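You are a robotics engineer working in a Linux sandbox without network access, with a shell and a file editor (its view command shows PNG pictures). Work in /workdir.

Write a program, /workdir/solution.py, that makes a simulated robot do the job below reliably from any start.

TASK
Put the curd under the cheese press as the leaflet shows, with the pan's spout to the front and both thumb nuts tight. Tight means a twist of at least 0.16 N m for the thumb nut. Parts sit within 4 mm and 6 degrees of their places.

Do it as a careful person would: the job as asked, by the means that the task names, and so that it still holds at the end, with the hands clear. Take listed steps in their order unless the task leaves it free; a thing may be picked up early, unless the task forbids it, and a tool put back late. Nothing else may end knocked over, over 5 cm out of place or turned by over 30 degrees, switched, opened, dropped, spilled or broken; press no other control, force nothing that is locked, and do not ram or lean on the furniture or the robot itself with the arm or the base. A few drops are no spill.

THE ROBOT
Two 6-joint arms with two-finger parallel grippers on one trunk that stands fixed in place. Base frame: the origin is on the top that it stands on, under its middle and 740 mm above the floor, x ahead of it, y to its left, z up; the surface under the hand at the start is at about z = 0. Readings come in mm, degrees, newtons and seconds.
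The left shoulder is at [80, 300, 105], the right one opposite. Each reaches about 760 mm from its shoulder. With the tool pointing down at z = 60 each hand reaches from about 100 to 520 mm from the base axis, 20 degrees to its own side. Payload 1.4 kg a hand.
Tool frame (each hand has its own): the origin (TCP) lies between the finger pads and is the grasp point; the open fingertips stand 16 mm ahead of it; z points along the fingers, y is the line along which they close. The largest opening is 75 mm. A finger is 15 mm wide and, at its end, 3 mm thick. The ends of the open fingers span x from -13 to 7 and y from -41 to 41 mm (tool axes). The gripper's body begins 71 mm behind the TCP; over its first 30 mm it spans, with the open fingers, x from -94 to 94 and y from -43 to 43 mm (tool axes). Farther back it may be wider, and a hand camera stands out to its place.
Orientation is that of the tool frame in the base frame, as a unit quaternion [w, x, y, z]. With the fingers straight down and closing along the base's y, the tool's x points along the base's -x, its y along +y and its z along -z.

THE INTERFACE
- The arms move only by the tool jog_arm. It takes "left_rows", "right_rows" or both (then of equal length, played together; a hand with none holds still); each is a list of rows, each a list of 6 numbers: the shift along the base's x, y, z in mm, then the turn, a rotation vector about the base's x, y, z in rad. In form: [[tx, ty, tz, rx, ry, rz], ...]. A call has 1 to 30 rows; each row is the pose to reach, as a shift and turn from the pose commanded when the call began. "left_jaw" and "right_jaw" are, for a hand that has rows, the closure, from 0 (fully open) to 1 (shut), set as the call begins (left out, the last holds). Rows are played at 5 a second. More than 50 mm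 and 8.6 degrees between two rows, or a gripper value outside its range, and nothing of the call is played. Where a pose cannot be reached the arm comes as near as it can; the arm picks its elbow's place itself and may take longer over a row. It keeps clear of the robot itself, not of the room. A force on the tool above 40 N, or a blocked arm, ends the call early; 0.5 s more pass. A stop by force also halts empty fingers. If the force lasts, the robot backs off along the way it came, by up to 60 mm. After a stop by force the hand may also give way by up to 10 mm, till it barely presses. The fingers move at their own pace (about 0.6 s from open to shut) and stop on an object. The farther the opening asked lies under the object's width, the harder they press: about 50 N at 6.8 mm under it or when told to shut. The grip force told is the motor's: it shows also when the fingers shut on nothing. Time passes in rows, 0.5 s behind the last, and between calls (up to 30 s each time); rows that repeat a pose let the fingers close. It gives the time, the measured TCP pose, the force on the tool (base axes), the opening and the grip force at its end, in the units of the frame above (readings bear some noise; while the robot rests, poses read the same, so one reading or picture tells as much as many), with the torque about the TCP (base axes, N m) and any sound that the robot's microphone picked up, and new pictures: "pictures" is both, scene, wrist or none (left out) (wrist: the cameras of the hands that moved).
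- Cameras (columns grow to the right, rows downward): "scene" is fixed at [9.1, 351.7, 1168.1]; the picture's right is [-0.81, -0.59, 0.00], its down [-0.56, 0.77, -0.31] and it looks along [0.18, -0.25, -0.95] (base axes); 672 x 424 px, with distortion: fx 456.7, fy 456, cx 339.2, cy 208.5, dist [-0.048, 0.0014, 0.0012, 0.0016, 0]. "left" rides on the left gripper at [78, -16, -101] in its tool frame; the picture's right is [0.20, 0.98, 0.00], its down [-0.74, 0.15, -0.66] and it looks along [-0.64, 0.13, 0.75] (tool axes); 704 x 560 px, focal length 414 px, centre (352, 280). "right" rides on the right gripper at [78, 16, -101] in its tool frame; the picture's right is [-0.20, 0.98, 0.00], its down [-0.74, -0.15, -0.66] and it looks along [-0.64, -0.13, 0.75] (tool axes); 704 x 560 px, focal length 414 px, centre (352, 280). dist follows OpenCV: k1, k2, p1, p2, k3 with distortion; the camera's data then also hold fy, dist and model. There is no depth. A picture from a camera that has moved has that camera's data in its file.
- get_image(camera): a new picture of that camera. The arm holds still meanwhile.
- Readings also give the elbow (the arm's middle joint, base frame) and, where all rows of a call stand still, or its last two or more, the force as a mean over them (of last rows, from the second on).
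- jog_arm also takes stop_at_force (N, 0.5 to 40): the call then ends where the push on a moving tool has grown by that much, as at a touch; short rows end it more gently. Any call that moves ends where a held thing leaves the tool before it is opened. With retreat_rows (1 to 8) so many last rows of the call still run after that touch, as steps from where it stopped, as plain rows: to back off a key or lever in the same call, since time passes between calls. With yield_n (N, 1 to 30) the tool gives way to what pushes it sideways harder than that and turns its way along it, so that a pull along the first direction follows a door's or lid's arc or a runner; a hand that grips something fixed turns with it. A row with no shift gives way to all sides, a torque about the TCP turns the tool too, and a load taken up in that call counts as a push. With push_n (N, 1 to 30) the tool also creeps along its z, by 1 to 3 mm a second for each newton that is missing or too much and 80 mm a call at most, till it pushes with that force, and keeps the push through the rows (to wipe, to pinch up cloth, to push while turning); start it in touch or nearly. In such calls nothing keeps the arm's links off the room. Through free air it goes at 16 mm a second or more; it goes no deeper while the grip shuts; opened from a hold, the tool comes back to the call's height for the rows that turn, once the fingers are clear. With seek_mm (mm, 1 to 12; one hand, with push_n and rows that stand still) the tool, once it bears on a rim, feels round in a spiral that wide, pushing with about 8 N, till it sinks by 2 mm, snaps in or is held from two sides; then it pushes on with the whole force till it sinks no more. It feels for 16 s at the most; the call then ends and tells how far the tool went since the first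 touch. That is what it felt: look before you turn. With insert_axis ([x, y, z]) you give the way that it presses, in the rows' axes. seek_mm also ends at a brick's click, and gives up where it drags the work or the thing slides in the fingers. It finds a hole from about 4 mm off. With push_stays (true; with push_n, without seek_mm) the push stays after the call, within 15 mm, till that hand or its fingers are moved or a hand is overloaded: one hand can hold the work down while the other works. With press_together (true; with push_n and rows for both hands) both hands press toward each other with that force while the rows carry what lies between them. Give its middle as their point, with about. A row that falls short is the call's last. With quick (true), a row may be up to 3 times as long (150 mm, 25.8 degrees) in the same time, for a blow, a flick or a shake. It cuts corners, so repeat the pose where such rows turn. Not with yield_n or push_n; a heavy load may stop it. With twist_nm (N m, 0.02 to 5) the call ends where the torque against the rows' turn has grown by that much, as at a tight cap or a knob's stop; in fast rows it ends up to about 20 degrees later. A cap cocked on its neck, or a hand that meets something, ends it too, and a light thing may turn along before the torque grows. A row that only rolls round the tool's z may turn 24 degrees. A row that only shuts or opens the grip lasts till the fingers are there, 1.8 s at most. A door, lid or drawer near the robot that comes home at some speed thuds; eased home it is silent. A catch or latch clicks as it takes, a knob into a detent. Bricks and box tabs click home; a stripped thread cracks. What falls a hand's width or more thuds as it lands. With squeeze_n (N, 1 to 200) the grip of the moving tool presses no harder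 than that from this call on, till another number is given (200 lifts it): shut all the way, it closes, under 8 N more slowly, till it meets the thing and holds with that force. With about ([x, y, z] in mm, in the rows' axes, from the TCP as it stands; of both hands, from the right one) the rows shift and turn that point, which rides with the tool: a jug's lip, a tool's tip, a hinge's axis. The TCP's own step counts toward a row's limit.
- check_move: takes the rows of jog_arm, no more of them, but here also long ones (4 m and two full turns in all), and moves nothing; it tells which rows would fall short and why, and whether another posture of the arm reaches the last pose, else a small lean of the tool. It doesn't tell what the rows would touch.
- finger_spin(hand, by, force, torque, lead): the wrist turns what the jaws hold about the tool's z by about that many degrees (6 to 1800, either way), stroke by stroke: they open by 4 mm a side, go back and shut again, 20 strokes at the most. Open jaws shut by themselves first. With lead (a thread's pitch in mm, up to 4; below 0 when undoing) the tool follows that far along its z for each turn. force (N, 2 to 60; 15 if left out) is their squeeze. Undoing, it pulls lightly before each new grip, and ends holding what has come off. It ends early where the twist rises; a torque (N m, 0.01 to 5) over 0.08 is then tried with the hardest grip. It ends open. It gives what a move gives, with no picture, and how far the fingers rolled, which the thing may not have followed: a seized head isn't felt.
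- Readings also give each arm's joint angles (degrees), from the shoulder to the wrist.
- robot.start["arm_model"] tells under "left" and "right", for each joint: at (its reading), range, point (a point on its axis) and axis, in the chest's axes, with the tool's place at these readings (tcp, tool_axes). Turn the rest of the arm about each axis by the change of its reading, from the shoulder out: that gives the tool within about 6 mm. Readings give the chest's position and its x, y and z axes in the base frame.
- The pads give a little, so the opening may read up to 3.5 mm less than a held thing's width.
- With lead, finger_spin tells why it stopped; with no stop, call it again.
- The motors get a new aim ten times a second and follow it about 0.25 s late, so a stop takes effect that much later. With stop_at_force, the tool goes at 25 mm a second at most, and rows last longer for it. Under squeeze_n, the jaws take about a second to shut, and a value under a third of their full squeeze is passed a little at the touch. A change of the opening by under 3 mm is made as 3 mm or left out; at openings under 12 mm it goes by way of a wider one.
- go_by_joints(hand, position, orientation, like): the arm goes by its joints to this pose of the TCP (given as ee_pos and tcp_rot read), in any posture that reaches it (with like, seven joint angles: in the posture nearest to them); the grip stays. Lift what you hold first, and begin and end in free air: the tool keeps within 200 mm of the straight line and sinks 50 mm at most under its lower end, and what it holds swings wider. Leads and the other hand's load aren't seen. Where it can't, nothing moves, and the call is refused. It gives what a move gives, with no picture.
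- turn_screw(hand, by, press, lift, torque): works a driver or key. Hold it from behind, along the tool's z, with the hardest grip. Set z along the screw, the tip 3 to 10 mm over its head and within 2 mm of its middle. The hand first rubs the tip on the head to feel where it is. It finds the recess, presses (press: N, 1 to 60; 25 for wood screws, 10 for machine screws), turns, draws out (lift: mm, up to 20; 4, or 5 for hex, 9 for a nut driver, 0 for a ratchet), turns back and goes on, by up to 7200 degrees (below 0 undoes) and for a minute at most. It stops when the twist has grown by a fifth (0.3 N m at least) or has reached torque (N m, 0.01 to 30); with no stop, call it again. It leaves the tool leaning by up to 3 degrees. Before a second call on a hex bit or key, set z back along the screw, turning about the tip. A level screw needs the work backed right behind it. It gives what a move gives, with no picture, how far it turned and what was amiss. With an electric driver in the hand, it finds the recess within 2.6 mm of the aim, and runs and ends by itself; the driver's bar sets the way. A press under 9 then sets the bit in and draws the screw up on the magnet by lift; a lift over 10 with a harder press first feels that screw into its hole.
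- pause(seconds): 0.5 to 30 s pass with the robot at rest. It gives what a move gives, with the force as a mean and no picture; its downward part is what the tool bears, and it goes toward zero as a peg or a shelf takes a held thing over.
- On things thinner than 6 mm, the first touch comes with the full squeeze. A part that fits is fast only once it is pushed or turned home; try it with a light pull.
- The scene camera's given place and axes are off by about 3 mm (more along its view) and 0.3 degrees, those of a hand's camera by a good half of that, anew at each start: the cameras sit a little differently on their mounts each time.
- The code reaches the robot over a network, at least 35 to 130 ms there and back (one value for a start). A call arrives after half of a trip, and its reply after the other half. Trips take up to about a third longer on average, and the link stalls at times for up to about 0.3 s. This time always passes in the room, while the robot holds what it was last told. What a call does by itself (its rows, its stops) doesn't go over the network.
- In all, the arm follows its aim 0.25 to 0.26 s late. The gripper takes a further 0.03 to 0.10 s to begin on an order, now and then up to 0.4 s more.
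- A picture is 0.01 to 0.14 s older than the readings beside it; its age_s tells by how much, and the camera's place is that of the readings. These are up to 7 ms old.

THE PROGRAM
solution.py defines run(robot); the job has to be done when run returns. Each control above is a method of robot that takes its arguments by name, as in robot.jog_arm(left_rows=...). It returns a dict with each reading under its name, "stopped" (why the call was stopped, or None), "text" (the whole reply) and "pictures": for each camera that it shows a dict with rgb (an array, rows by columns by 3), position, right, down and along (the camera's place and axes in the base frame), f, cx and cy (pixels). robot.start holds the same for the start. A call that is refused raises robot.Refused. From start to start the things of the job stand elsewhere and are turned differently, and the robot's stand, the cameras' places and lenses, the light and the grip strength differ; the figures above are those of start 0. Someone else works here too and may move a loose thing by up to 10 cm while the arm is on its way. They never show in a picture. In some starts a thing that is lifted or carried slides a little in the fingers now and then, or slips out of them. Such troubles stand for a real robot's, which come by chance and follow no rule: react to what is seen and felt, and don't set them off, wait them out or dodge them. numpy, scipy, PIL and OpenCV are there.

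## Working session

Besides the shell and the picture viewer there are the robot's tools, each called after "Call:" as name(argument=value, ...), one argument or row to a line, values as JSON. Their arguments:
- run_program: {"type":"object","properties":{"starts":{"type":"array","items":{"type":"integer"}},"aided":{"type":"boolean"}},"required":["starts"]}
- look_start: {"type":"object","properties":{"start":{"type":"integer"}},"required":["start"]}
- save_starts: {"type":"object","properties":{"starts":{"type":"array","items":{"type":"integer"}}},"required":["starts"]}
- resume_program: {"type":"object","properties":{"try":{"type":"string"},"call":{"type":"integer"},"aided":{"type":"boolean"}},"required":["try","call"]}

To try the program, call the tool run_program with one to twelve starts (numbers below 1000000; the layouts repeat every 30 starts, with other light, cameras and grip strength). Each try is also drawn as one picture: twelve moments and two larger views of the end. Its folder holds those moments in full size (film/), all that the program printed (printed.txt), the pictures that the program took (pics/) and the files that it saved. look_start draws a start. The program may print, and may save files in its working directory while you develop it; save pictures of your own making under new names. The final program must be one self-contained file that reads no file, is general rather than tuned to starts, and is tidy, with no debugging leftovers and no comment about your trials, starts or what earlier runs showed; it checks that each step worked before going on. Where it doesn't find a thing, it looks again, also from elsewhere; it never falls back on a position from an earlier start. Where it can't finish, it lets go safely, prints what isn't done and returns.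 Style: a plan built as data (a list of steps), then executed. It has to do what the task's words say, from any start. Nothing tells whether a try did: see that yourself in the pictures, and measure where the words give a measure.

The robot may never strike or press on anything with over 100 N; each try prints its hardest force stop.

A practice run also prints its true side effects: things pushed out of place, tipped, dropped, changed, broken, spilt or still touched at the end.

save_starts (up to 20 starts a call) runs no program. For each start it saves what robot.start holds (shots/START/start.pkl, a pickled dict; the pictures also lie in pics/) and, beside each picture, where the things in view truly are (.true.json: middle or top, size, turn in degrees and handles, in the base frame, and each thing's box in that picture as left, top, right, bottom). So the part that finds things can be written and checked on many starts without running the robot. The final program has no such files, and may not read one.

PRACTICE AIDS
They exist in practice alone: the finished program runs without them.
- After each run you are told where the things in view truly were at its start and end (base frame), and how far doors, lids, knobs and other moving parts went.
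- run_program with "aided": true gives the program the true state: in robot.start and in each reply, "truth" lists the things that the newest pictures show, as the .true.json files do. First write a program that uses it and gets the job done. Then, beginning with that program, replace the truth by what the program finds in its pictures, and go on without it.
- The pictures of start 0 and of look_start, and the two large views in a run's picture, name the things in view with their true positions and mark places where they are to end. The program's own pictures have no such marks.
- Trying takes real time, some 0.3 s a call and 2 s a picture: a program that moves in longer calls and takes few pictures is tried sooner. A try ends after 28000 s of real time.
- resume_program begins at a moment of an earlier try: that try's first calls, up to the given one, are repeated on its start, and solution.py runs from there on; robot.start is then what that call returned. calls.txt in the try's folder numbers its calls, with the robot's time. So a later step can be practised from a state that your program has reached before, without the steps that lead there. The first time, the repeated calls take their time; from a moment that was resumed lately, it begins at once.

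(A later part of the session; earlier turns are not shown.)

View /workdir/dev/v.png

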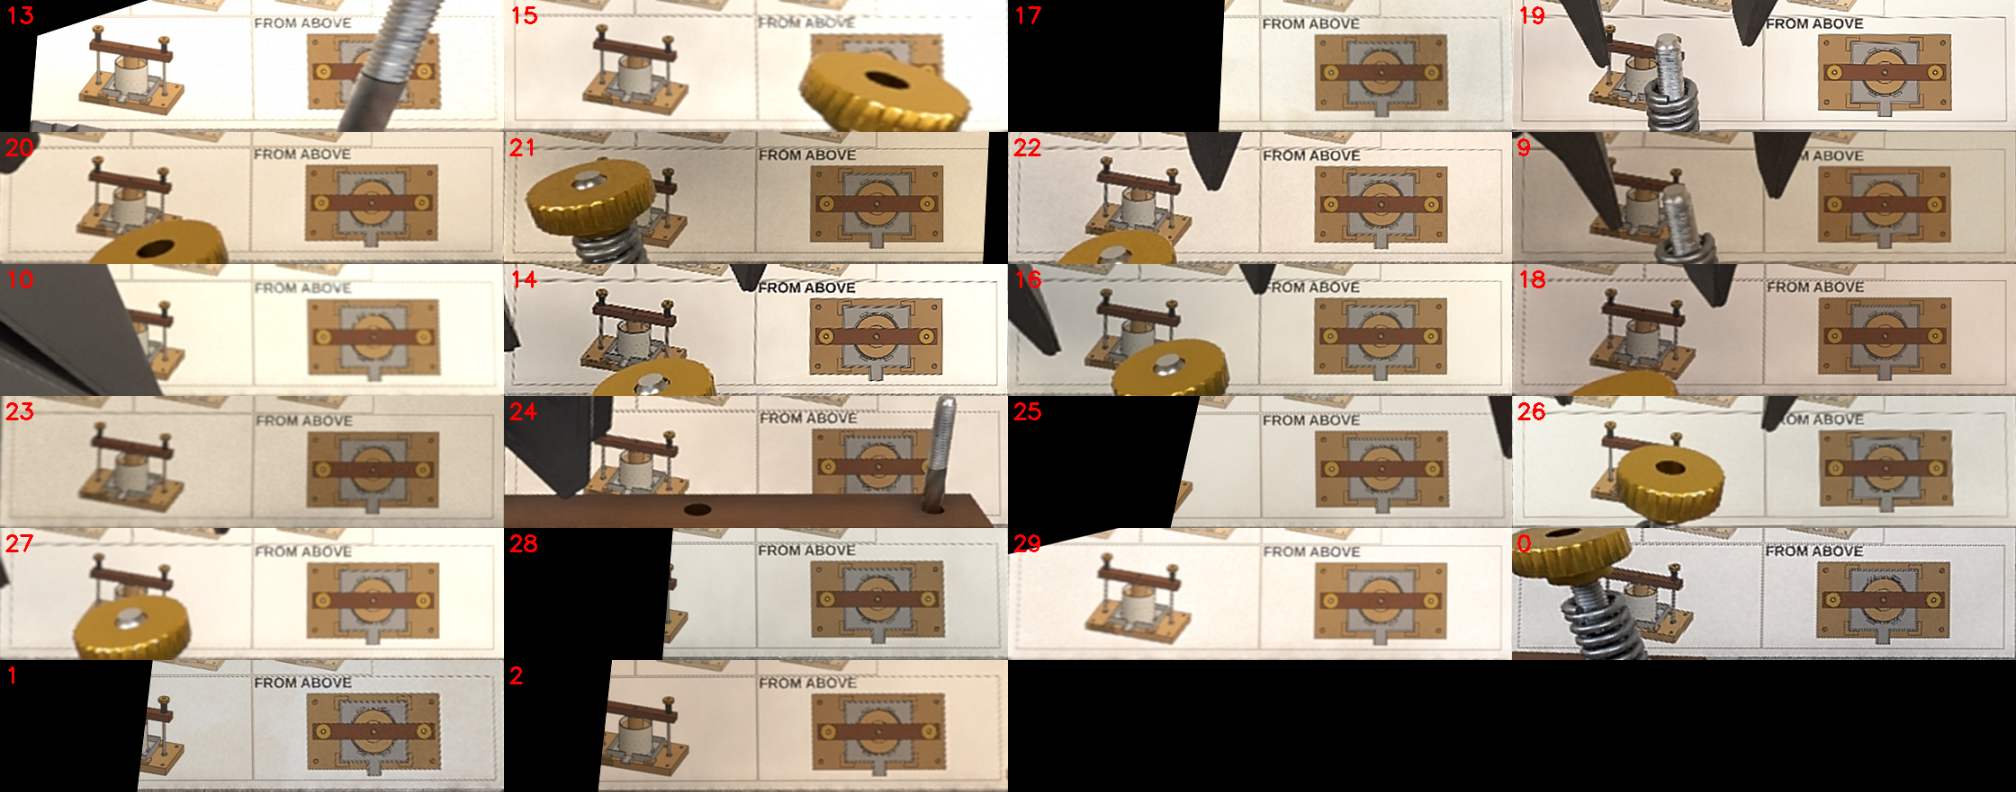

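```bash
cd /workdir/dev; ls; cat build.py; wc -l src/*.py; cat src/a_geom.py src/b_parts.py
```

```text
Ms.pkl
Ms2.pkl
base.py
build.py
crops.pkl
dry.py
ed.py
hard.pkl
kin.py
lean.py
lib.py
m0.png
m1.png
m2.png
m3.png
m4.png
mm.py
mont.py
moves.py
plan.sh
press.pkl
press30.pkl
rep.sh
shape.py
sight.pkl
sight0.pkl
springalign.pkl
springviews.pkl
src
src_c3
src_c5
src_c6
src_c7
src_c8
survey.py
t1.py
t10.py
t11.py
t12.py
t13.py
t14.py
t15.py
t16.py
t17.py
t18.py
t19.py
t2.py
t20.py
t21.py
t22.py
t23.py
t24.py
t25.py
t26.py
t27.py
t28.py
t29.py
t3.py
t30.py
t31.py
t32.py
t33.py
t34.py
t35.py
t36.py
t37.py
t38.py
t39.py
t4.py
t40.py
t41.py
t42.py
t43.py
t44.py
t45.py
t46.py
t47.py
t48.py
t49.py
t5.py
t50.py
t51.py
t52.py
t53.py
t54.py
t55.py
t56.py
t57.py
t58.py
t59.py
t6.py
t60.py
t61.py
t62.py
t63.py
t64.py
t65.py
t66.py
t67.py
t68.py
t69.py
t7.py
t70.py
t71.py
t72.py
t73.py
t74.py
t75.py
t76.py
t77.py
t8.py
t9.py
v.png
v2.png
vis0.py
vis1.py
x_exp.py
x_log.py
x_photo.py
x_run.py
x_survey.py
"""build.py [extra files...] [checkpoint.pkl]: concatenate src + extras into solution.py"""
import glob,sys,os
ck=[a for a in sys.argv[1:] if a.endswith('.pkl')]; ex=[a for a in sys.argv[1:] if a.endswith('.py')]
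parts=[open(f).read() for f in sorted(glob.glob('/workdir/dev/src/*.py'))+ex]
if ex: parts.append(f'\nRESUME={os.path.abspath(ck[0]) if ck else None!r}\n')
open('/workdir/solution.py','w').write(''.join(parts).rstrip()+'\n')
  237 src/a_geom.py
  137 src/b_parts.py
  186 src/c_arm.py
  236 src/d_vision.py
  168 src/e_find.py
  204 src/f_cell.py
  153 src/g_watch.py
  306 src/h_work.py
  354 src/i_build.py
 1981 total
"""Assemble the cheese press: pan, mould, follower, cross bar, two springs, two thumb nuts.

The parts are found in the scene picture and measured by fitting their outlines to the hand
cameras' pictures. The press is fixed, so it also serves to calibrate both arms.
Lengths are in mm and angles in radians; poses are 4 x 4 matrices.
"""
import re
from collections import namedtuple
from functools import cache, cached_property, lru_cache

import cv2
import numpy as np
from numpy.linalg import inv, norm
from scipy.ndimage import map_coordinates
from scipy.optimize import least_squares
from scipy.sparse.csgraph import dijkstra
from scipy.spatial.transform import Rotation

DEG = np.pi / 180
RNG = np.random.default_rng(0)


class Trouble(Exception):
    """An action did not work out; the step it belongs to may be tried again."""


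# ---------------------------------------------------------------- geometry

def unit(v):
    return v / np.maximum(norm(v, axis=-1, keepdims=True), 1e-9)


def wrap(angle):
    return (angle + np.pi) % (2 * np.pi) - np.pi


def turn(axis, angle):
    """Poses that turn about the x (0), y (1) or z (2) axis."""
    T = np.tile(np.eye(4), np.shape(angle) + (1, 1))
    i, j = (axis + 1) % 3, (axis + 2) % 3
    T[..., i, i] = T[..., j, j] = np.cos(angle)
    T[..., j, i] = np.sin(angle)
    T[..., i, j] = -np.sin(angle)
    return T


def shift(x=0.0, y=0.0, z=0.0):
    p = np.stack(np.broadcast_arrays(x, y, z), -1)
    T = np.tile(np.eye(4), p.shape[:-1] + (1, 1))
    T[..., :3, 3] = p
    return T


def upright(state):
    """Poses of (x, y, z, yaw)."""
    x, y, z, yaw = np.moveaxis(np.asarray(state, float), -1, 0)
    return shift(x, y, z) @ turn(2, yaw)


def state_of(T):
    return np.r_[T[:3, 3], np.arctan2(T[1, 0] - T[0, 1], T[0, 0] + T[1, 1])]


def twist(x):
    """Poses of (shift, rotation vector)."""
    x = np.asarray(x, float)
    T = shift(*np.moveaxis(x[..., :3], -1, 0))
    R = Rotation.from_rotvec(x[..., 3:].reshape(-1, 3)).as_matrix()
    T[..., :3, :3] = R.reshape(x.shape[:-1] + (3, 3))
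    return T


def untwist(T):
    r = Rotation.from_matrix(T[..., :3, :3].reshape(-1, 3, 3)).as_rotvec()
    return np.concatenate([T[..., :3, 3], r.reshape(T.shape[:-2] + (3,))], -1)


def carry_over(T):
    """The matrix that turns small motions of the frame T into those of the frame it is given in."""
    return untwist(T @ twist(1e-5 * np.eye(6)) @ inv(T)).T / 1e-5


def step_between(A, B):
    """Shift and turn from pose A to pose B, in the base's axes."""
    step = untwist(B @ inv(A))
    step[..., :3] = B[..., :3, 3] - A[..., :3, 3]
    return step


def stepped(T, step):
    S = twist(step)
    out = S @ T
    out[..., :3, 3] = T[..., :3, 3] + S[..., :3, 3]
    return out


def moved(T, points):
    return points @ np.swapaxes(T[..., :3, :3], -1, -2) + T[..., None, :3, 3]


def lean_of(T):
    return np.arccos(np.clip(T[2, 2], -1, 1))


def spread(mm, degrees):
    """Covariance of a pose from its standard deviations."""
    return np.diag(np.r_[np.broadcast_to(mm, 3), np.broadcast_to(degrees, 3) * DEG] ** 2)


def spaced(length, step, least=1):
    n = max(least, int(length / step))
    return (np.arange(n) + 0.5) / n


def ball_hits(balls, eye, points):
    """Which of the points lie behind one of the balls (x, y, z, radius)."""
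    rays = points - eye
    length = norm(rays, axis=1)[:, None]
    centres = balls[:, :3] - eye
    along = rays @ centres.T / length
    miss = (centres ** 2).sum(1) - along ** 2
    return ((miss < balls[:, 3] ** 2) & (along > -balls[:, 3]) & (along < length)).any(1)


class Box:
    """A block with rounded edges; `axes` names the edge directions that show in pictures."""

    def __init__(self, x, y, z, bevel=0.0, frame=np.eye(4), axes=(0, 1, 2)):
        span = np.sort(np.array([x, y, z], float), axis=1)
        self.frame = frame @ shift(*span.mean(1))
        self.back = inv(self.frame)
        self.half = (span[:, 1] - span[:, 0]) / 2
        self.bevel, self.axes = bevel, axes

    def outline(self, eye, step):
        eye, I = moved(self.back, eye[None])[0], np.eye(3)
        for a in self.axes:
            b, c = (a + 1) % 3, (a + 2) % 3
            along = (2 * spaced(2 * self.half[a], step) - 1)[:, None] * I[a] * self.half[a]
            for u, v in ((I[b], I[c]), (I[b], -I[c]), (-I[b], I[c]), (-I[b], -I[c])):
                facing = int(eye @ u > self.half[b]) + int(eye @ v > self.half[c])
                if not facing:
                    continue
                core = (u + v) * (self.half - self.bevel)
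                out = unit(u + v)
                if facing == 1:
                    side = unit(np.cross(I[a], eye - core))
                    out = side * np.sign(side @ out)
                points = moved(self.frame, along + core + out * self.bevel)
                yield points, np.tile(self.frame[:3, a], (len(points), 1))

    def hides(self, eye, points, end):
        start = moved(self.back, eye[None])
        rays = moved(self.back, points) - start + 1e-9
        half = self.half - 0.35 - 0.6 * self.bevel
        a, b = (-half - start) / rays, (half - start) / rays
        return np.minimum(a, b).max(1).clip(0) < np.minimum(np.maximum(a, b).min(1), end)

    def distance(self, points):
        d = abs(moved(self.back, points)) - self.half
        return norm(d.clip(0), axis=-1) + d.max(-1).clip(None, 0)

    def fill(self, step):
        axes = [np.linspace(-h, h, int(2 * h / step) + 2) for h in self.half]
        return moved(self.frame, np.stack(np.meshgrid(*axes), -1).reshape(-1, 3))


class Cylinder:
    """An upright cylinder or tube; of no height, it is a ring drawn on a face."""

    def __init__(self, radius, z, at=(0, 0), bore=0.0, bevel=0.0, rims=(0, 1), sides=True, creases=True):
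        self.radius, self.z, self.bore, self.bevel, self.creases = radius, z, bore, bevel, creases
        self.centre = np.array([*at, 0.0])
        self.flat = z[0] == z[1]
        self.rims, self.sides = ((1,), False) if self.flat else (rims, sides)

    def outline(self, eye, step):
        eye, up = eye - self.centre, np.array([0, 0, 1.0])
        a = 2 * np.pi * spaced(2 * np.pi * self.radius, step, 12)
        radial = np.c_[np.cos(a), np.sin(a), 0 * a]
        tangent = np.cross(up, radial)
        for rim in self.rims:
            face = up * (2 * rim - 1)
            core = radial * (self.radius - self.bevel) + up * self.z[rim] - face * self.bevel
            wall, lid = ((eye - core) * radial).sum(1) > 0, (eye - core) @ face > 0
            out, side = unit(radial + face), unit(np.cross(tangent, eye - core))
            side *= np.sign((side * out).sum(1))[:, None]
            points = core + np.where((wall != lid)[:, None], side, out) * self.bevel
            shown = lid if self.flat else wall | lid if self.creases else wall != lid
            yield points[shown] + self.centre, tangent[shown]
            if self.bore and self.creases and lid.all():
                yield radial * self.bore + up * self.z[rim] + self.centre, tangent
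        away = np.hypot(eye[0], eye[1])
        if self.sides and away > 1.5 * self.radius:
            height = self.z[1] - self.z[0]
            z = (self.z[0] + height * spaced(height, step))[:, None] * up
            for sign in (-1, 1):
                a = np.arctan2(eye[1], eye[0]) + sign * np.arccos(self.radius / away)
                foot = self.centre + self.radius * np.array([np.cos(a), np.sin(a), 0])
                yield foot + z, np.tile(up, (len(z), 1))

    def hides(self, eye, points, end):
        if self.flat:
            return np.zeros(len(points), bool)
        start, rays = eye - self.centre, points - eye + 1e-9
        a, b = (rays[:, :2] ** 2).sum(1), rays[:, :2] @ start[:2]

        def crossing(radius):
            root = np.sqrt((b * b - a * (start[:2] @ start[:2] - radius ** 2)).clip(0))
            return (-b - root) / a, (-b + root) / a

        skin = 0.35 + 0.6 * self.bevel
        ends = (np.array([[self.z[0] + skin], [self.z[1] - skin]]) - start[2]) / rays[:, 2]
        enter, leave = crossing(self.radius - skin)
        enter = np.maximum(ends.min(0), enter).clip(0)
        leave = np.minimum(np.minimum(ends.max(0), leave), end)
        hit = enter < leave
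        if self.bore:
            first, last = crossing(self.bore + 0.35)
            hit &= (enter < first) | (last < leave)
        return hit

    def distance(self, points):
        p = points - self.centre
        r = np.hypot(p[..., 0], p[..., 1])
        side = np.maximum(r - self.radius, self.bore - r) if self.bore else r - self.radius
        lid = np.maximum(self.z[0] - p[..., 2], p[..., 2] - self.z[1])
        return np.hypot(side.clip(0), lid.clip(0)) + np.maximum(side, lid).clip(None, 0)

    def fill(self, step):
        a = 2 * np.pi * spaced(2 * np.pi * self.radius, step, 8)
        ring = np.c_[np.cos(a), np.sin(a), 0 * a] * self.radius
        levels = np.linspace(*self.z, int((self.z[1] - self.z[0]) / (2 * step)) + 2)
        foot = np.vstack([ring[::2] / 2, [0, 0, 0]]) + [0, 0, self.z[0]]
        return np.vstack([foot] + [ring + [0, 0, z] for z in levels]) + self.centre


# ---------------------------------------------------------------- the things
# Each has its origin under its middle. Assembled, all share the press's axes: the rods stand
# on the y axis and the front is toward -x.

ROD_Y, ROD_TOP, THREAD_FOOT = 95.0, 197.6, 169.6
DECK, BRACKETS, PAN_FLOOR, LUGS = 22.0, 6.0, 4.0, 6.0
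CURD_TOP, MOULD_RIM, BOSS_TOP = 55.0, 82.0, 49.0
BAR_HEIGHT, SPRING_HEIGHT, NUT_HEIGHT = 20.0, 30.0, 14.0
SIGNS = (1, -1)


def press_solids():
    solids = [Box((-72, 72), (-125, 125), (0, DECK), 3.5)]
    for s in SIGNS:
        at = (0, s * ROD_Y)
        solids += [Cylinder(7, (DECK, DECK + 5), at, rims=(), sides=False),
                   Cylinder(3.95, (DECK + 6, THREAD_FOOT), at, rims=(1,)),
                   Cylinder(3.65, (THREAD_FOOT, ROD_TOP - 2), at, rims=()),
                   Cylinder(3.1, (ROD_TOP - 2, ROD_TOP), at, bevel=0.3, rims=(1,))]
        for t in SIGNS:
            z = (DECK, DECK + BRACKETS)
            solids += [Cylinder(4.5, (DECK + 0.1,) * 2, (t * 56, s * 110)),
                       Box((t * 59, t * 67), (s * 47, s * 65), z, 0.7, axes=(0, 1)),
                       Box((t * 41, t * 67), (s * 65, s * 73), z, 0.7, axes=(0, 1))]
    return solids


def pan_solids():
    solids = [Box((-58, 58), (-64, 64), (0, PAN_FLOOR), axes=()),
              Box((-84, -58), (-12.8, 12.8), (0, PAN_FLOOR), 0.4, axes=(1,)),
              Box((55, 58), (-64, 64), (0, 19.8), 0.4, axes=(1, 2))]
    for s in SIGNS:
        solids += [Box((-58, 58), (s * 61, s * 64), (0, 19.8), 0.4, axes=(0,)),
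                   Box((-58, -55), (s * 10.2, s * 64), (0, 19.8), 0.4, axes=(1, 2)),
                   Box((-84, -58), (s * 10.2, s * 12.8), (0, 11.3), 0.4, axes=(0,))]
    for k in range(6):
        lug = turn(2, (30 + 60 * k) * DEG)
        solids.append(Box((46.3, 49.4), (-7.6, 7.6), (PAN_FLOOR, PAN_FLOOR + LUGS), 0.4, lug, (0, 1)))
    return solids


def leaflet_solids():
    board = shift(-96, 0, 0) @ turn(1, 28 * DEG)
    return [Box((0, 3), (-210, 210), (0, 300), frame=board),
            Box((-90, 96), (-200, 200), (0, 4), axes=())]


SOLIDS = {
    "press": press_solids(),
    "leaflet": leaflet_solids(),
    "pan": pan_solids(),
    "mould": [Cylinder(45.1, (0, MOULD_RIM), bore=42), Cylinder(41.9, (2, CURD_TOP), rims=(1,), sides=False)],
    "follower": [Cylinder(41, (0, 12.2)), Cylinder(21, (12.2, BOSS_TOP)), Cylinder(5, (BOSS_TOP, 60), rims=())],
    "bar": [Box((-15, 15), (-115, 115), (0, BAR_HEIGHT))]
           + [Cylinder(r, (BAR_HEIGHT,) * 2, (0, y)) for r, y in ((4.6, ROD_Y), (5.6, 0), (4.6, -ROD_Y))],
    "spring": [Cylinder(8.0, (0, SPRING_HEIGHT), bore=5.5, bevel=1.5, creases=False)],
    "nut": [Cylinder(14.9, (5, NUT_HEIGHT), bore=4.2, bevel=0.5), Cylinder(8.7, (0, 5), rims=(0,))],
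}
ROUND = ("mould", "follower", "spring", "nut")
AWAY = shift(z=-1000)
FIELD_STEP, FIELD_MARGIN = 5.0, 60.0


def tipped(kind, degrees):
    """The pose of a round part that is tipped over so far and touches the table, its middle over the origin."""
    if not degrees:
        return np.eye(4)
    barrel, angle = SOLIDS[kind][0], degrees * DEG
    height = barrel.radius * abs(np.sin(angle)) + np.ptp(barrel.z) / 2 * abs(np.cos(angle))
    return shift(z=height) @ turn(1, angle) @ shift(z=-np.mean(barrel.z))


@cache
def body_of(kind):
    """A hundred points spread over a kind of thing."""
    points = np.vstack([solid.fill(8) for solid in SOLIDS[kind]])
    chosen, gaps = [], norm(points, axis=1) + 1000
    for _ in range(100):
        chosen.append(points[gaps.argmax()])
        gaps = np.minimum(gaps, norm(points - chosen[-1], axis=1))
    return np.array(chosen)


@cache
def field_of(kind):
    """Distances to a kind of thing on a grid around it, and the grid's corners."""
    low, high = body_of(kind).min(0) - FIELD_MARGIN, body_of(kind).max(0) + FIELD_MARGIN
    axes = [np.arange(a, b + FIELD_STEP, FIELD_STEP) for a, b in zip(low, high)]
    grid = np.stack(np.meshgrid(*axes, indexing="ij"), -1)
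    return np.min([solid.distance(grid) for solid in SOLIDS[kind]], axis=0), low, high


class Thing:
    """A thing and where it is: in the base frame or, while `holder` has it, in that tool's.

    Once it is mounted on the press, `place` tells where.
    """

    def __init__(self, kind, pose):
        self.kind, self.pose, self.solids = kind, pose, SOLIDS[kind]
        self.holder = self.place = None
        self.body = body_of(kind)
        self.size = norm(self.body, axis=1).max()

    @property
    def world(self):
        return self.holder.tool @ self.pose if self.holder else self.pose

    @property
    def fallen(self):
        return lean_of(self.world) > 40 * DEG

    def own_axes(self, covariance):
        """A covariance of the thing's pose, given in the base's axes, in its own."""
        axes = np.kron(np.eye(2), self.world[:3, :3])
        return axes.T @ covariance @ axes

    def outline(self, eye, step):
        """Points and directions of the edges that face an eye, all in the thing's own frame."""
        pieces = [piece for s in self.solids for piece in s.outline(eye, step)]
        points, tangents = (np.vstack(column) for column in zip(*pieces))
        shown = ~self.hides(eye, points)
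        return points[shown], tangents[shown]

    def hides(self, eye, points):
        end = 1 - 1 / norm(points - eye, axis=1)
        return np.any([s.hides(eye, points, end) for s in self.solids], axis=0)

    def distance(self, points):
        field, low, high = field_of(self.kind)
        local = moved(inv(self.world), points.reshape(-1, 3))
        inside = local.clip(low, high)
        beyond = norm(local - inside, axis=1)
        d, near = np.full(len(local), FIELD_MARGIN), beyond < FIELD_MARGIN
        d[near] = map_coordinates(field, (inside[near] - low).T / FIELD_STEP, order=1, mode="nearest")
        return np.where(beyond > 0, np.hypot(d, beyond), d).reshape(points.shape[:-1])
```

```bash
cd /workdir/dev; cat src/c_arm.py src/d_vision.py
```

```text
# ---------------------------------------------------------------- the arms

SIDES = {"left": 1, "right": -1}
UPPER_ARM, FOREARM, FOREARM_BEND, WRIST = 264.0, 252.2, 13.77 * DEG, 74.0
WRIST_TO_TCP = shift(44, 0, 166.3)
JOINT_RANGE = np.array([[-148, 173], [-88, 118], [20, 175], [-88, 88], [2, 178], [-118, 118]]) * DEG
JOINT_REACH = np.array([400, 400, 350, 240, 170, 110])
JOINT_STIFFNESS = np.array([80, 80, 80, 20, 10, 10]) * 1000.0
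MAX_OPENING = 75.0
LEFT_CAMERA = np.array([[0.2030, -0.7388, -0.6426, 77.7], [0.9792, 0.1529, 0.1334, -16.1],
                        [-0.0003, -0.6564, 0.7544, -101.25], [0, 0, 0, 1]])
# A finger as rows of balls: height along the tool's z, thickness, places along its x.
FINGER_BALLS = [(14, 3.5, (-5, 0, 6)), (8, 5, (-10, -2, 6)), (0, 7, (-16, -5, 5)), (-10, 9, (-24, -10, 4)),
                (-22, 13, (-34, -16, 3)), (-36, 18, (-46, -22, 2)), (-56, 25, (-82, -54, -27, 0))]
TIP_BALLS = 24
HAND_BALLS = np.array([(x, y, -72, 16) for x in (-80, -54, -27, 0) for y in (-28, 0, 28)]
                      + [(-44, 0, z, 33) for z in (-105, -135, -165)]
                      + [(10, -3, -112, 9), (28, -6, -111, 9), (46, -10, -110, 9), (64, -13, -109, 9),
                         (87, -17, -108, 21)], float)
UPPER_ARM_BALLS = [(0, 0, z, 38) for z in (10, 50, 95, 140, 185, 225)]
COLUMN_BALLS = [(0, 0, z, 45) for z in (-80, -50, -20, 10)]
# The mast with its foot and head, and the arms' columns.
FIXTURE_BALLS = np.array([(-3, 0, 15, 55), (-3, 0, 70, 42), (-165, 0, 590, 34), (-125, 0, 655, 85)]
                         + [(17 - 0.337 * z, 0, z, 33) for z in range(110, 560, 34)]
                         + [(60, s * 300, z, 52) for s in SIGNS for z in (25, 70, 110)], float)
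# The arms' base plates as they show, and the space over the left one that the robot keeps its hands out of.
PLATE_BALLS = [(x, s * y, 0, 15) for s in SIGNS for x in (39, 60, 81) for y in range(215, 390, 21)]
PLATE_SPACE = Box((24, 96), (200, 400), (-50, 45))
# What an arm's readings leave out: joint offsets (6), sag per N m (4), the camera's seat on its
# mount (6) and the shift and tilt of the arm's foot (5).
ERROR_MEAN = np.r_[np.array([0, 0.25, 0, 0, 0, 0, 0.05, 0.11, 0.2, 0.6]) * DEG, np.zeros(9), 0.2 * DEG, -DEG]
ERROR_SPREAD = np.r_[np.array([0.6, 0.5, 0.7, 2.6, 1.8, 3, 0.03, 0.06, 0.12, 0.25]) * DEG,
                     np.full(3, 1.3), np.full(3, 0.2 * DEG), 15, 8, 5, 0.35 * DEG, 0.35 * DEG]
WORKING_POSTURE = np.array([15, 26, 75, 79, 90, 0]) * DEG


def tool_pointing(yaw, tilt):
    """Fingers down, then tilted away from the camera, toward the direction `yaw`."""
    return turn(2, yaw) @ turn(1, np.pi - tilt)


def hand_balls(side, opening):
    fingers = [(x, s * (opening + thick) / 2, z, thick / 2)
               for z, thick, row in FINGER_BALLS for x in row for s in SIGNS]
    return np.vstack([fingers, HAND_BALLS * [1, side, 1, 1]])


class Arm:
    """One arm's kinematics, its calibration and its last readings."""

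    def __init__(self, hand):
        self.hand, self.side = hand, SIDES[hand]
        self.root = shift(60, 300 * self.side, 105)
        self.mount = np.diag([1, self.side, 1, 1]) @ LEFT_CAMERA @ np.diag([self.side, 1, 1, 1])
        self.error = ERROR_MEAN.copy()
        self.fix, self.trim = np.eye(4), np.zeros(6)
        self.load, self.bearing, self.held_at = None, 0.0, 0.0
        self.way_out, self.spread_to, self.stalls = None, MAX_OPENING, []
        self.aim = self.reading = self.q = self.opening = self.force = self.torque = None

    def read(self, reply):
        w, *xyz = reply[self.hand + "_tcp_rot"]
        self.reading = twist(np.r_[reply[self.hand + "_ee_pos"], Rotation.from_quat([*xyz, w]).as_rotvec()])
        self.q = self.solve(self.reading)
        if np.isnan(self.q).any():
            self.q = np.delete(reply[self.hand + "_joint angles"], 2) * DEG
        self.opening = reply[self.hand + "_opening"]
        self.force = np.array(reply[self.hand + "_ft_force"])
        self.torque = np.array(reply[self.hand + "_wrist_torque"])

    def take(self, thing, weight):
        thing.holder, thing.pose = self, inv(self.tool) @ thing.pose
        self.load, self.bearing, self.held_at = thing, weight, self.opening

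    def drop(self):
        thing, self.load = self.load, None
        thing.pose, thing.holder = thing.world, None
        return thing

    def chain(self, q):
        """Frames of the shoulder, elbow, forearm's end, wrist and tool."""
        q = np.moveaxis(np.asarray(q), -1, 0)
        shoulder = self.root @ turn(2, -self.side * q[0]) @ shift(20) @ turn(1, q[1])
        elbow = shoulder @ shift(z=UPPER_ARM) @ turn(1, q[2] - FOREARM_BEND)
        end = elbow @ shift(z=FOREARM) @ turn(1, q[3] + FOREARM_BEND)
        wrist = end @ shift(z=WRIST)
        tool = wrist @ turn(0, -self.side * (q[4] - np.pi / 2)) @ turn(2, -self.side * q[5]) @ WRIST_TO_TCP
        return shoulder, elbow, end, wrist, tool

    def solve(self, T):
        """Joint angles of tool poses; NaN where out of reach."""
        w = (inv(self.root) @ T @ inv(WRIST_TO_TCP))[..., :3, 3]
        swing = np.arctan2(w[..., 1], w[..., 0])
        M = turn(2, -swing) @ T
        pitch = np.arctan2(M[..., 0, 2], M[..., 2, 2]) % (2 * np.pi)
        r = np.hypot(w[..., 0], w[..., 1]) - 20 - WRIST * np.sin(pitch)
        z = w[..., 2] - WRIST * np.cos(pitch)
        cosine = (r * r + z * z - UPPER_ARM ** 2 - FOREARM ** 2) / (2 * UPPER_ARM * FOREARM)
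        bend = np.arccos(np.where(abs(cosine) < 0.995, cosine, np.nan))
        lift = np.arctan2(r, z) - np.arctan2(FOREARM * np.sin(bend), UPPER_ARM + FOREARM * np.cos(bend))
        return np.stack([-self.side * swing, lift, bend + FOREARM_BEND, pitch - lift - bend - FOREARM_BEND,
                         np.pi / 2 + self.side * np.arcsin(M[..., 1, 2].clip(-1, 1)),
                         -self.side * np.arctan2(M[..., 1, 0], M[..., 1, 1])], -1)

    def slack(self, q, error):
        """True joint angles less the read ones."""
        frames = self.chain(q)
        joints = [f[..., :3, 3] for f in frames[:4]]
        hand = (frames[4] @ shift(-34, 0, -96))[..., :3, 3]
        weights = [((joints[0] + joints[1]) / 2, 14), ((joints[1] + joints[2]) / 2, 10), (joints[3], 6), (hand, 8)]
        axes = [frames[0][..., :3, 1]] * 3 + [-self.side * frames[3][..., :3, 0]]
        slack = np.zeros(np.shape(q)) + error[:6]
        for j, axis in enumerate(axes):
            lever = sum((p - joints[j]) * newtons / 1000 for p, newtons in weights[j:])
            slack[..., j + 1] += error[6 + j] * (lever[..., 0] * axis[..., 1] - lever[..., 1] * axis[..., 0])
        return slack

    def foot(self, error):
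        return self.root @ twist(np.r_[error[16:19], self.side * error[19], error[20], 0]) @ inv(self.root)

    def model(self, q, error):
        return self.foot(error) @ self.chain(q + self.slack(q, error))[4]

    def lens(self, error):
        return self.mount @ twist(error[10:16])

    def tool_at(self, q):
        return self.model(q, self.error) @ self.fix

    def joints_for(self, T):
        """The readings at which the tool truly has these poses."""
        q = self.solve(inv(self.foot(self.error)) @ T @ inv(self.fix))
        return q - self.slack(q - self.error[:6], self.error)

    @property
    def tool(self):
        return self.tool_at(self.q)

    def command(self, q):
        """The aim that brings the soft joints to these readings while they bear the load."""
        if self.load:
            probes = q[..., None, :] + 1e-5 * np.vstack([np.zeros(6), np.eye(6)])
            heights = (self.chain(probes)[4] @ self.load.pose)[..., 2, 3]
            q = q + self.bearing * (heights[..., 1:] - heights[..., :1]) / 1e-5 / JOINT_STIFFNESS
        return stepped(self.chain(q)[4], self.trim)

    @staticmethod
    def room(q):
        """How far the joints are from their ends."""
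        return np.nan_to_num(np.minimum(q - JOINT_RANGE[:, 0], JOINT_RANGE[:, 1] - q).min(-1), nan=-1.0)

    def balls(self, q, opening):
        """Balls (x, y, z, radius) that cover the hand, the forearm and the upper arm."""
        shoulder, elbow, end, wrist, tool = self.chain(q + self.slack(q, self.error))
        covers = [(tool @ self.fix, hand_balls(self.side, opening)),
                  (wrist, [(-62, 0, 0, 40), (0, 0, -WRIST, 44)]),
                  (elbow, [(-58 + 0.23 * z, 0, z, 38) for z in (20, 65, 110, 155, 200)] + [(0, 0, 0, 48)]),
                  (shoulder, UPPER_ARM_BALLS)]
        return [moved_balls(self.foot(self.error) @ frame, local) for frame, local in covers]

    def cover(self):
        return np.vstack(self.balls(self.q, self.opening) + [moved_balls(self.root, COLUMN_BALLS)])


def limited(q):
    """The nearest joint angles that stay a little short of the joints' ends."""
    return q.clip(JOINT_RANGE[:, 0] + DEG, JOINT_RANGE[:, 1] - DEG)


def joint_distance(a, b):
    return norm((a - b) * JOINT_REACH, axis=-1)


def moved_balls(T, balls):
    balls = np.array(balls, float)
    centres = moved(T, balls[:, :3])
    return np.concatenate([centres, np.broadcast_to(balls[:, 3:], centres[..., :1].shape)], -1)


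def ball_gap(a, b):
    """The least gap between two sets of balls."""
    b = np.swapaxes(b, -1, -2)
    squares = (a[..., :3] ** 2).sum(-1, keepdims=True) + (b[..., :3, :] ** 2).sum(-2, keepdims=True)
    return (np.sqrt(abs(squares - 2 * a[..., :3] @ b[..., :3, :])) - a[..., 3:] - b[..., 3:, :]).min((-1, -2))


# ---------------------------------------------------------------- pictures

# The fingers in the left camera's picture, turned half round: x, y when open, x, y when shut.
FINGER_OUTLINES = np.array([
    [[235, 326, 344, 347], [245, 325, 354, 346], [255, 301, 362, 322], [269, 108, 376, 115], [269, 0, 376, 0],
     [42, 0, 125, 0], [42, 56, 222, 66], [94, 150, 244, 177], [202, 273, 317, 293]],
    [[465, 367, 346, 347], [475, 367, 356, 347], [524, 316, 375, 295], [691, 199, 469, 177], [720, 160, 480, 136],
     [642, 45, 552, 132], [642, 0, 600, 0], [522, 0, 352, 0], [522, 77, 352, 110]]], float)
HAND_PICTURE, HAND_FOCAL = (560, 704), 413.5
CHANNELS = np.array([[1 / 3, 1 / 3, 1 / 3], [1, 0, -1], [-0.5, 1, -0.5]], np.float32)
DIRECTIONS, SPRING_BLUR = 8, 2.2


def free_of_fingers(side, opening):
    rows, columns = HAND_PICTURE
    mask = np.zeros(HAND_PICTURE, np.uint8)
    share = opening / MAX_OPENING
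    for finger in FINGER_OUTLINES:
        corners = [columns - 1, rows - 1] - (finger[:, :2] * share + finger[:, 2:] * (1 - share))
        cv2.fillPoly(mask, [corners.round().astype(np.int32)], 1)
    mask[rows - 125:] = 1
    return cv2.dilate(mask, np.ones((15, 15), np.uint8))[:, ::side] == 0


def disc(size):
    return cv2.getStructuringElement(cv2.MORPH_ELLIPSE, (size, size))


def sample(image, pixels):
    flat = pixels.reshape(-1, 2).astype(np.float32)
    grid = np.vstack([flat, np.zeros((-len(flat) % 1024, 2), np.float32)]).reshape(-1, 1024, 2)
    values = cv2.remap(image, grid, None, cv2.INTER_LINEAR, borderMode=cv2.BORDER_REPLICATE)
    return values.reshape(-1, *image.shape[2:])[:len(flat)].reshape(pixels.shape[:-1] + image.shape[2:])


def look_up(image, pixels, *layer):
    u = (pixels[..., 0] + 0.5).astype(int).clip(0, image.shape[1] - 1)
    v = (pixels[..., 1] + 0.5).astype(int).clip(0, image.shape[0] - 1)
    return image[(v, u, *layer)]


class View:
    """A picture, the camera that took it and the robot's parts that may be in the way."""

    def __init__(self, picture, arm, blockers, q=None):
        self.rgb, self.arm, self.blockers = picture["rgb"], arm, blockers
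        self.focal = np.array([picture["f"], picture.get("fy", picture["f"])])
        self.centre = np.array([picture["cx"], picture["cy"]]) - 0.5
        self.distortion = picture.get("dist")
        self.free = np.zeros(self.rgb.shape[:2], bool)
        self.free[3:-3, 3:-3] = True
        self.fixed = np.c_[picture["right"], picture["down"], picture["along"], picture["position"]]
        self.fixed = twist(untwist(np.vstack([self.fixed, [0, 0, 0, 1]])))
        if arm:
            self.q = arm.q if q is None else q
            self.free &= free_of_fingers(arm.side, arm.opening)

    @property
    def camera(self):
        return self.arm.tool_at(self.q) @ self.arm.lens(self.arm.error) if self.arm else self.fixed

    @cached_property
    def colours(self):
        """Brightness and two colour differences."""
        return cv2.GaussianBlur(self.rgb.astype(np.float32), (0, 0), 0.8) @ CHANNELS.T

    @cached_property
    def level(self):
        return cv2.GaussianBlur(self.colours[..., 0], (0, 0), 6) + 25

    @cached_property
    def busy(self):
        """Bright where the picture is grey and full of fine detail, as on a coil spring."""
        brightness = self.colours[..., 0] + 15
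        tint = cv2.GaussianBlur(norm(self.colours[..., 1:], axis=2) / brightness, (0, 0), 1.5)
        gx, gy = (cv2.Sobel(np.log(brightness), cv2.CV_32F, *d) / 8 for d in ((1, 0), (0, 1)))
        detail = (np.hypot(gx, gy) / 0.055 - 0.36).clip(0, 1) / (1 + (tint / 0.43) ** 4)
        blobs = cv2.morphologyEx(cv2.morphologyEx(detail, cv2.MORPH_CLOSE, disc(5)), cv2.MORPH_OPEN, disc(11))
        return (cv2.GaussianBlur(cv2.erode(blobs, np.ones((3, 3))), (0, 0), 1) * self.level / 2)[..., None]

    def pixels(self, points):
        """Where points, given in the camera's frame, show."""
        p = points[..., :2] / np.maximum(points[..., 2:], 1)
        if self.distortion is not None:
            k1, k2, p1, p2, k3 = self.distortion
            x, y = p[..., 0], p[..., 1]
            r = np.minimum(x * x + y * y, 2)
            gain = 1 + r * (k1 + r * (k2 + r * k3))
            p = np.stack([x * gain + 2 * p1 * x * y + p2 * (r + 2 * x * x),
                          y * gain + 2 * p2 * x * y + p1 * (r + 2 * y * y)], -1)
        return p * self.focal + self.centre

    def project(self, points):
        return self.pixels(moved(inv(self.camera), points))

    def sees(self, points, things):
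        """Which points of the base frame are in the picture and not behind anything."""
        eye = self.camera[:3, 3]
        seen = look_up(self.free, self.project(points)) & ~ball_hits(self.blockers, eye, points)
        for thing in things:
            back = inv(thing.world)
            near = seen & ball_hits(np.r_[thing.world[:3, 3], thing.size][None], eye, points + 4 * (points - eye))
            if near.any():
                seen[near] = ~thing.hides(moved(back, eye[None])[0], moved(back, points[near]))
        return seen

    def edges_of(self, thing, things=(), spacing=3.5):
        """The thing's visible edge points, with their pixels and their normals in the picture."""
        relative = inv(self.camera) @ thing.world
        step = spacing * max(norm(relative[:3, 3]) - thing.size / 2, 80) / self.focal[0]
        points, tangents = thing.outline(inv(relative)[:3, 3], step)
        seen = self.sees(moved(thing.world, points), [t for t in things if t is not thing])
        points, tangents = points[seen], tangents[seen]
        pixels = self.pixels(moved(relative, points))
        along = unit(self.pixels(moved(relative, points + 0.2 * tangents)) - pixels)
        return points, pixels, along[:, ::-1] * [1, -1]

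    def crossings(self, thing, pixels, normals, reach):
        """Offsets and strengths of the picture's edges along each normal."""
        offsets = np.arange(-reach - 1, reach + 1.01, 0.5)
        line = pixels[:, None] + normals[:, None] * offsets[:, None]
        sideways = (normals[:, ::-1] * [1, -1])[:, None]
        image = self.busy if thing.kind == "spring" else self.colours
        profile = sum(sample(image, line + sideways * s) for s in (-1.2, 0, 1.2)) / 3
        slope = norm(profile[:, 2:] - profile[:, :-2], axis=-1) / look_up(self.level, pixels)[:, None]
        a, b, c = slope[:, :-2], slope[:, 1:-1], slope[:, 2:]
        peak = (b >= a) & (b > c) & (b > 0.02) & look_up(self.free, line[:, 2:-2])
        return offsets[2:-2] + 0.25 * (a - c) / np.minimum(a - 2 * b + c, -1e-6), np.where(peak, b, 0)

    @lru_cache(maxsize=6)
    def response(self, tolerance, busy):
        """For each direction, how much of an edge there is within `tolerance` pixels."""
        gx, gy = (np.atleast_3d(cv2.Sobel(self.busy if busy else self.colours, cv2.CV_32F, *d)) / 8
                  for d in ((1, 0), (0, 1)))
        xx, yy, xy = (cv2.GaussianBlur((a * b).sum(2), (0, 0), 0.8) for a, b in ((gx, gx), (gy, gy), (gx, gy)))
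        contrast = np.hypot(xx - yy, 2 * xy) + 1e-6
        strength = (np.sqrt(contrast) / self.level / 0.06 - 0.25).clip(0, 1) * self.free
        layers = []
        for angle in np.arange(DIRECTIONS, dtype=np.float32) * 2 * np.pi / DIRECTIONS:
            agreement = 0.5 + ((xx - yy) * np.cos(angle) / 2 + xy * np.sin(angle)) / contrast
            layers.append(cv2.dilate(strength * cv2.pow(agreement, 6), disc(tolerance + 1)))
        return cv2.GaussianBlur(np.dstack(layers), (0, 0), tolerance / 2).astype(np.float32)

    def match(self, pixels, normals, tolerance, busy):
        """Mean edge response of outlines; the part that is out of sight counts as a poor match."""
        layer = np.round(np.arctan2(normals[..., 1], normals[..., 0]) / np.pi * DIRECTIONS).astype(int)
        values = look_up(self.response(tolerance, busy), pixels, layer % DIRECTIONS)
        return np.where(look_up(self.free, pixels), values, 0.2).mean(-1)


def search(views, things, frame, covariance, around=(), count=5000):
    """The motion of `frame`, within its covariance, that brings the things' outlines onto the most edges."""
    outlines = []
    for view in views:
        edges = [(thing, *view.edges_of(thing, around, 5)) for thing in things]
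        points = np.vstack([moved(inv(frame) @ thing.world, points) for thing, points, _, _ in edges])
        keep = RNG.permutation(len(points))[:200 // len(views) + 20]
        if len(keep) >= 8:
            outlines.append((view, inv(view.camera) @ frame, points[keep], np.vstack([e[3] for e in edges])[keep]))
    if not outlines:
        return np.eye(4)
    root, busy = np.linalg.cholesky(covariance), things[0].kind == "spring"
    slopes = np.vstack([pixel_slopes(*outline) for outline in outlines]) @ root
    draws = RNG.normal(size=(count, 6)) * 1.3
    for tolerance in (8, 4, 2):
        motions = twist(draws @ root.T)
        score = np.mean([view.match(view.pixels(moved(relative @ motions, points)), normals, tolerance, busy)
                         for view, relative, points, normals in outlines], axis=0) - 0.002 * (draws ** 2).sum(1)
        best = draws[np.argsort(-score)[:30]]
        scatter = inv(np.eye(6) * 4 + slopes.T @ slopes / len(slopes) / (0.35 * tolerance) ** 2 * 3)
        draws = np.repeat(best, 70, axis=0) + RNG.multivariate_normal(np.zeros(6), scatter, 2100)
    return twist(root @ best[0])


def pixel_slopes(view, relative, points, normals):
    """How far edge points move along their normals for each way that their thing can move."""
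    probes = view.pixels(moved(relative @ twist(np.vstack([np.zeros(6), 1e-5 * np.eye(6)])), points))
    return ((probes[1:] - probes[0]) * normals).sum(-1).T / 1e-5


def fit(views, loose, known=(), around=(), reaches=(6, 4, 3, 2)):
    """Adjust things and arms so that the things' outlines lie on the pictures' edges.

    `loose` maps each thing or arm that may be adjusted to its covariance and to the pose that it
    is expected at. The `known` things are outlined as well; those `around` only hide others.
    Returns the share of each thing's outline that found an edge, and each adjusted pose's covariance.
    """
    def get(item):
        return item.fix if isinstance(item, Arm) else item.pose

    def put(item, pose):
        setattr(item, "fix" if isinstance(item, Arm) else "pose", pose)

    blocks = {item: slice(6 * k, 6 * k + 6) for k, item in enumerate(loose)}
    things = list(dict.fromkeys([t for t in loose if isinstance(t, Thing)] + list(known)))
    prior = np.zeros((6 * len(loose),) * 2)
    for item, (covariance, _) in loose.items():
        prior[blocks[item], blocks[item]] = inv(covariance)
    for reach in reaches:
        rows = []
        for view in views:
            for thing in things:
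                points, pixels, normals = view.edges_of(thing, {*things, *around})
                if len(points) < 4:
                    continue
                slopes = pixel_slopes(view, inv(view.camera) @ thing.world, points, normals)
                jacobian = np.zeros((len(points), len(prior)))
                if thing in loose:
                    jacobian[:, blocks[thing]] += slopes
                for arm, sign in ((thing.holder, 1), (view.arm, -1)):
                    if arm in loose:
                        tool = arm.tool_at(view.q) if arm is view.arm else arm.tool
                        jacobian[:, blocks[arm]] += sign * slopes @ carry_over(inv(thing.world) @ tool)
                offsets, strengths = view.crossings(thing, pixels, normals, reach)
                blur = SPRING_BLUR if thing.kind == "spring" else 1
                rows.append((jacobian / blur, offsets / blur, strengths, [thing] * len(points)))
        if not rows:
            return {thing: 0.0 for thing in things}, {item: c for item, (c, _) in loose.items()}
        jacobian, offsets, strengths, owners = (np.concatenate(column) for column in zip(*rows))
        drift = np.concatenate([untwist(inv(expected) @ get(item)) for item, (_, expected) in loose.items()])
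        x, every = np.zeros(len(prior)), np.arange(len(jacobian))
        for width in np.linspace(reach / 2 + 0.5, 0.8, 6):
            nearness = 1 / (1 + ((offsets - (jacobian @ x)[:, None]) / width) ** 2)
            merit = (strengths / 0.12).clip(0, 1) * nearness
            pick = merit.argmax(1)
            weight = (merit * nearness)[every, pick]
            information = jacobian.T @ (jacobian * weight[:, None]) * 0.3 + prior
            x = np.linalg.solve(information, jacobian.T @ (weight * offsets[every, pick]) * 0.3 - prior @ drift)
        for item, block in blocks.items():
            put(item, get(item) @ twist(x[block]))
    found = ((abs(offsets - (jacobian @ x)[:, None]) < 1.2) & (strengths > 0.035)).any(1)
    shares = {thing: found[owners == thing].sum() / max((owners == thing).sum(), 25) for thing in things}
    posterior = inv(information)
    return shares, {item: posterior[block, block] for item, block in blocks.items()}
```

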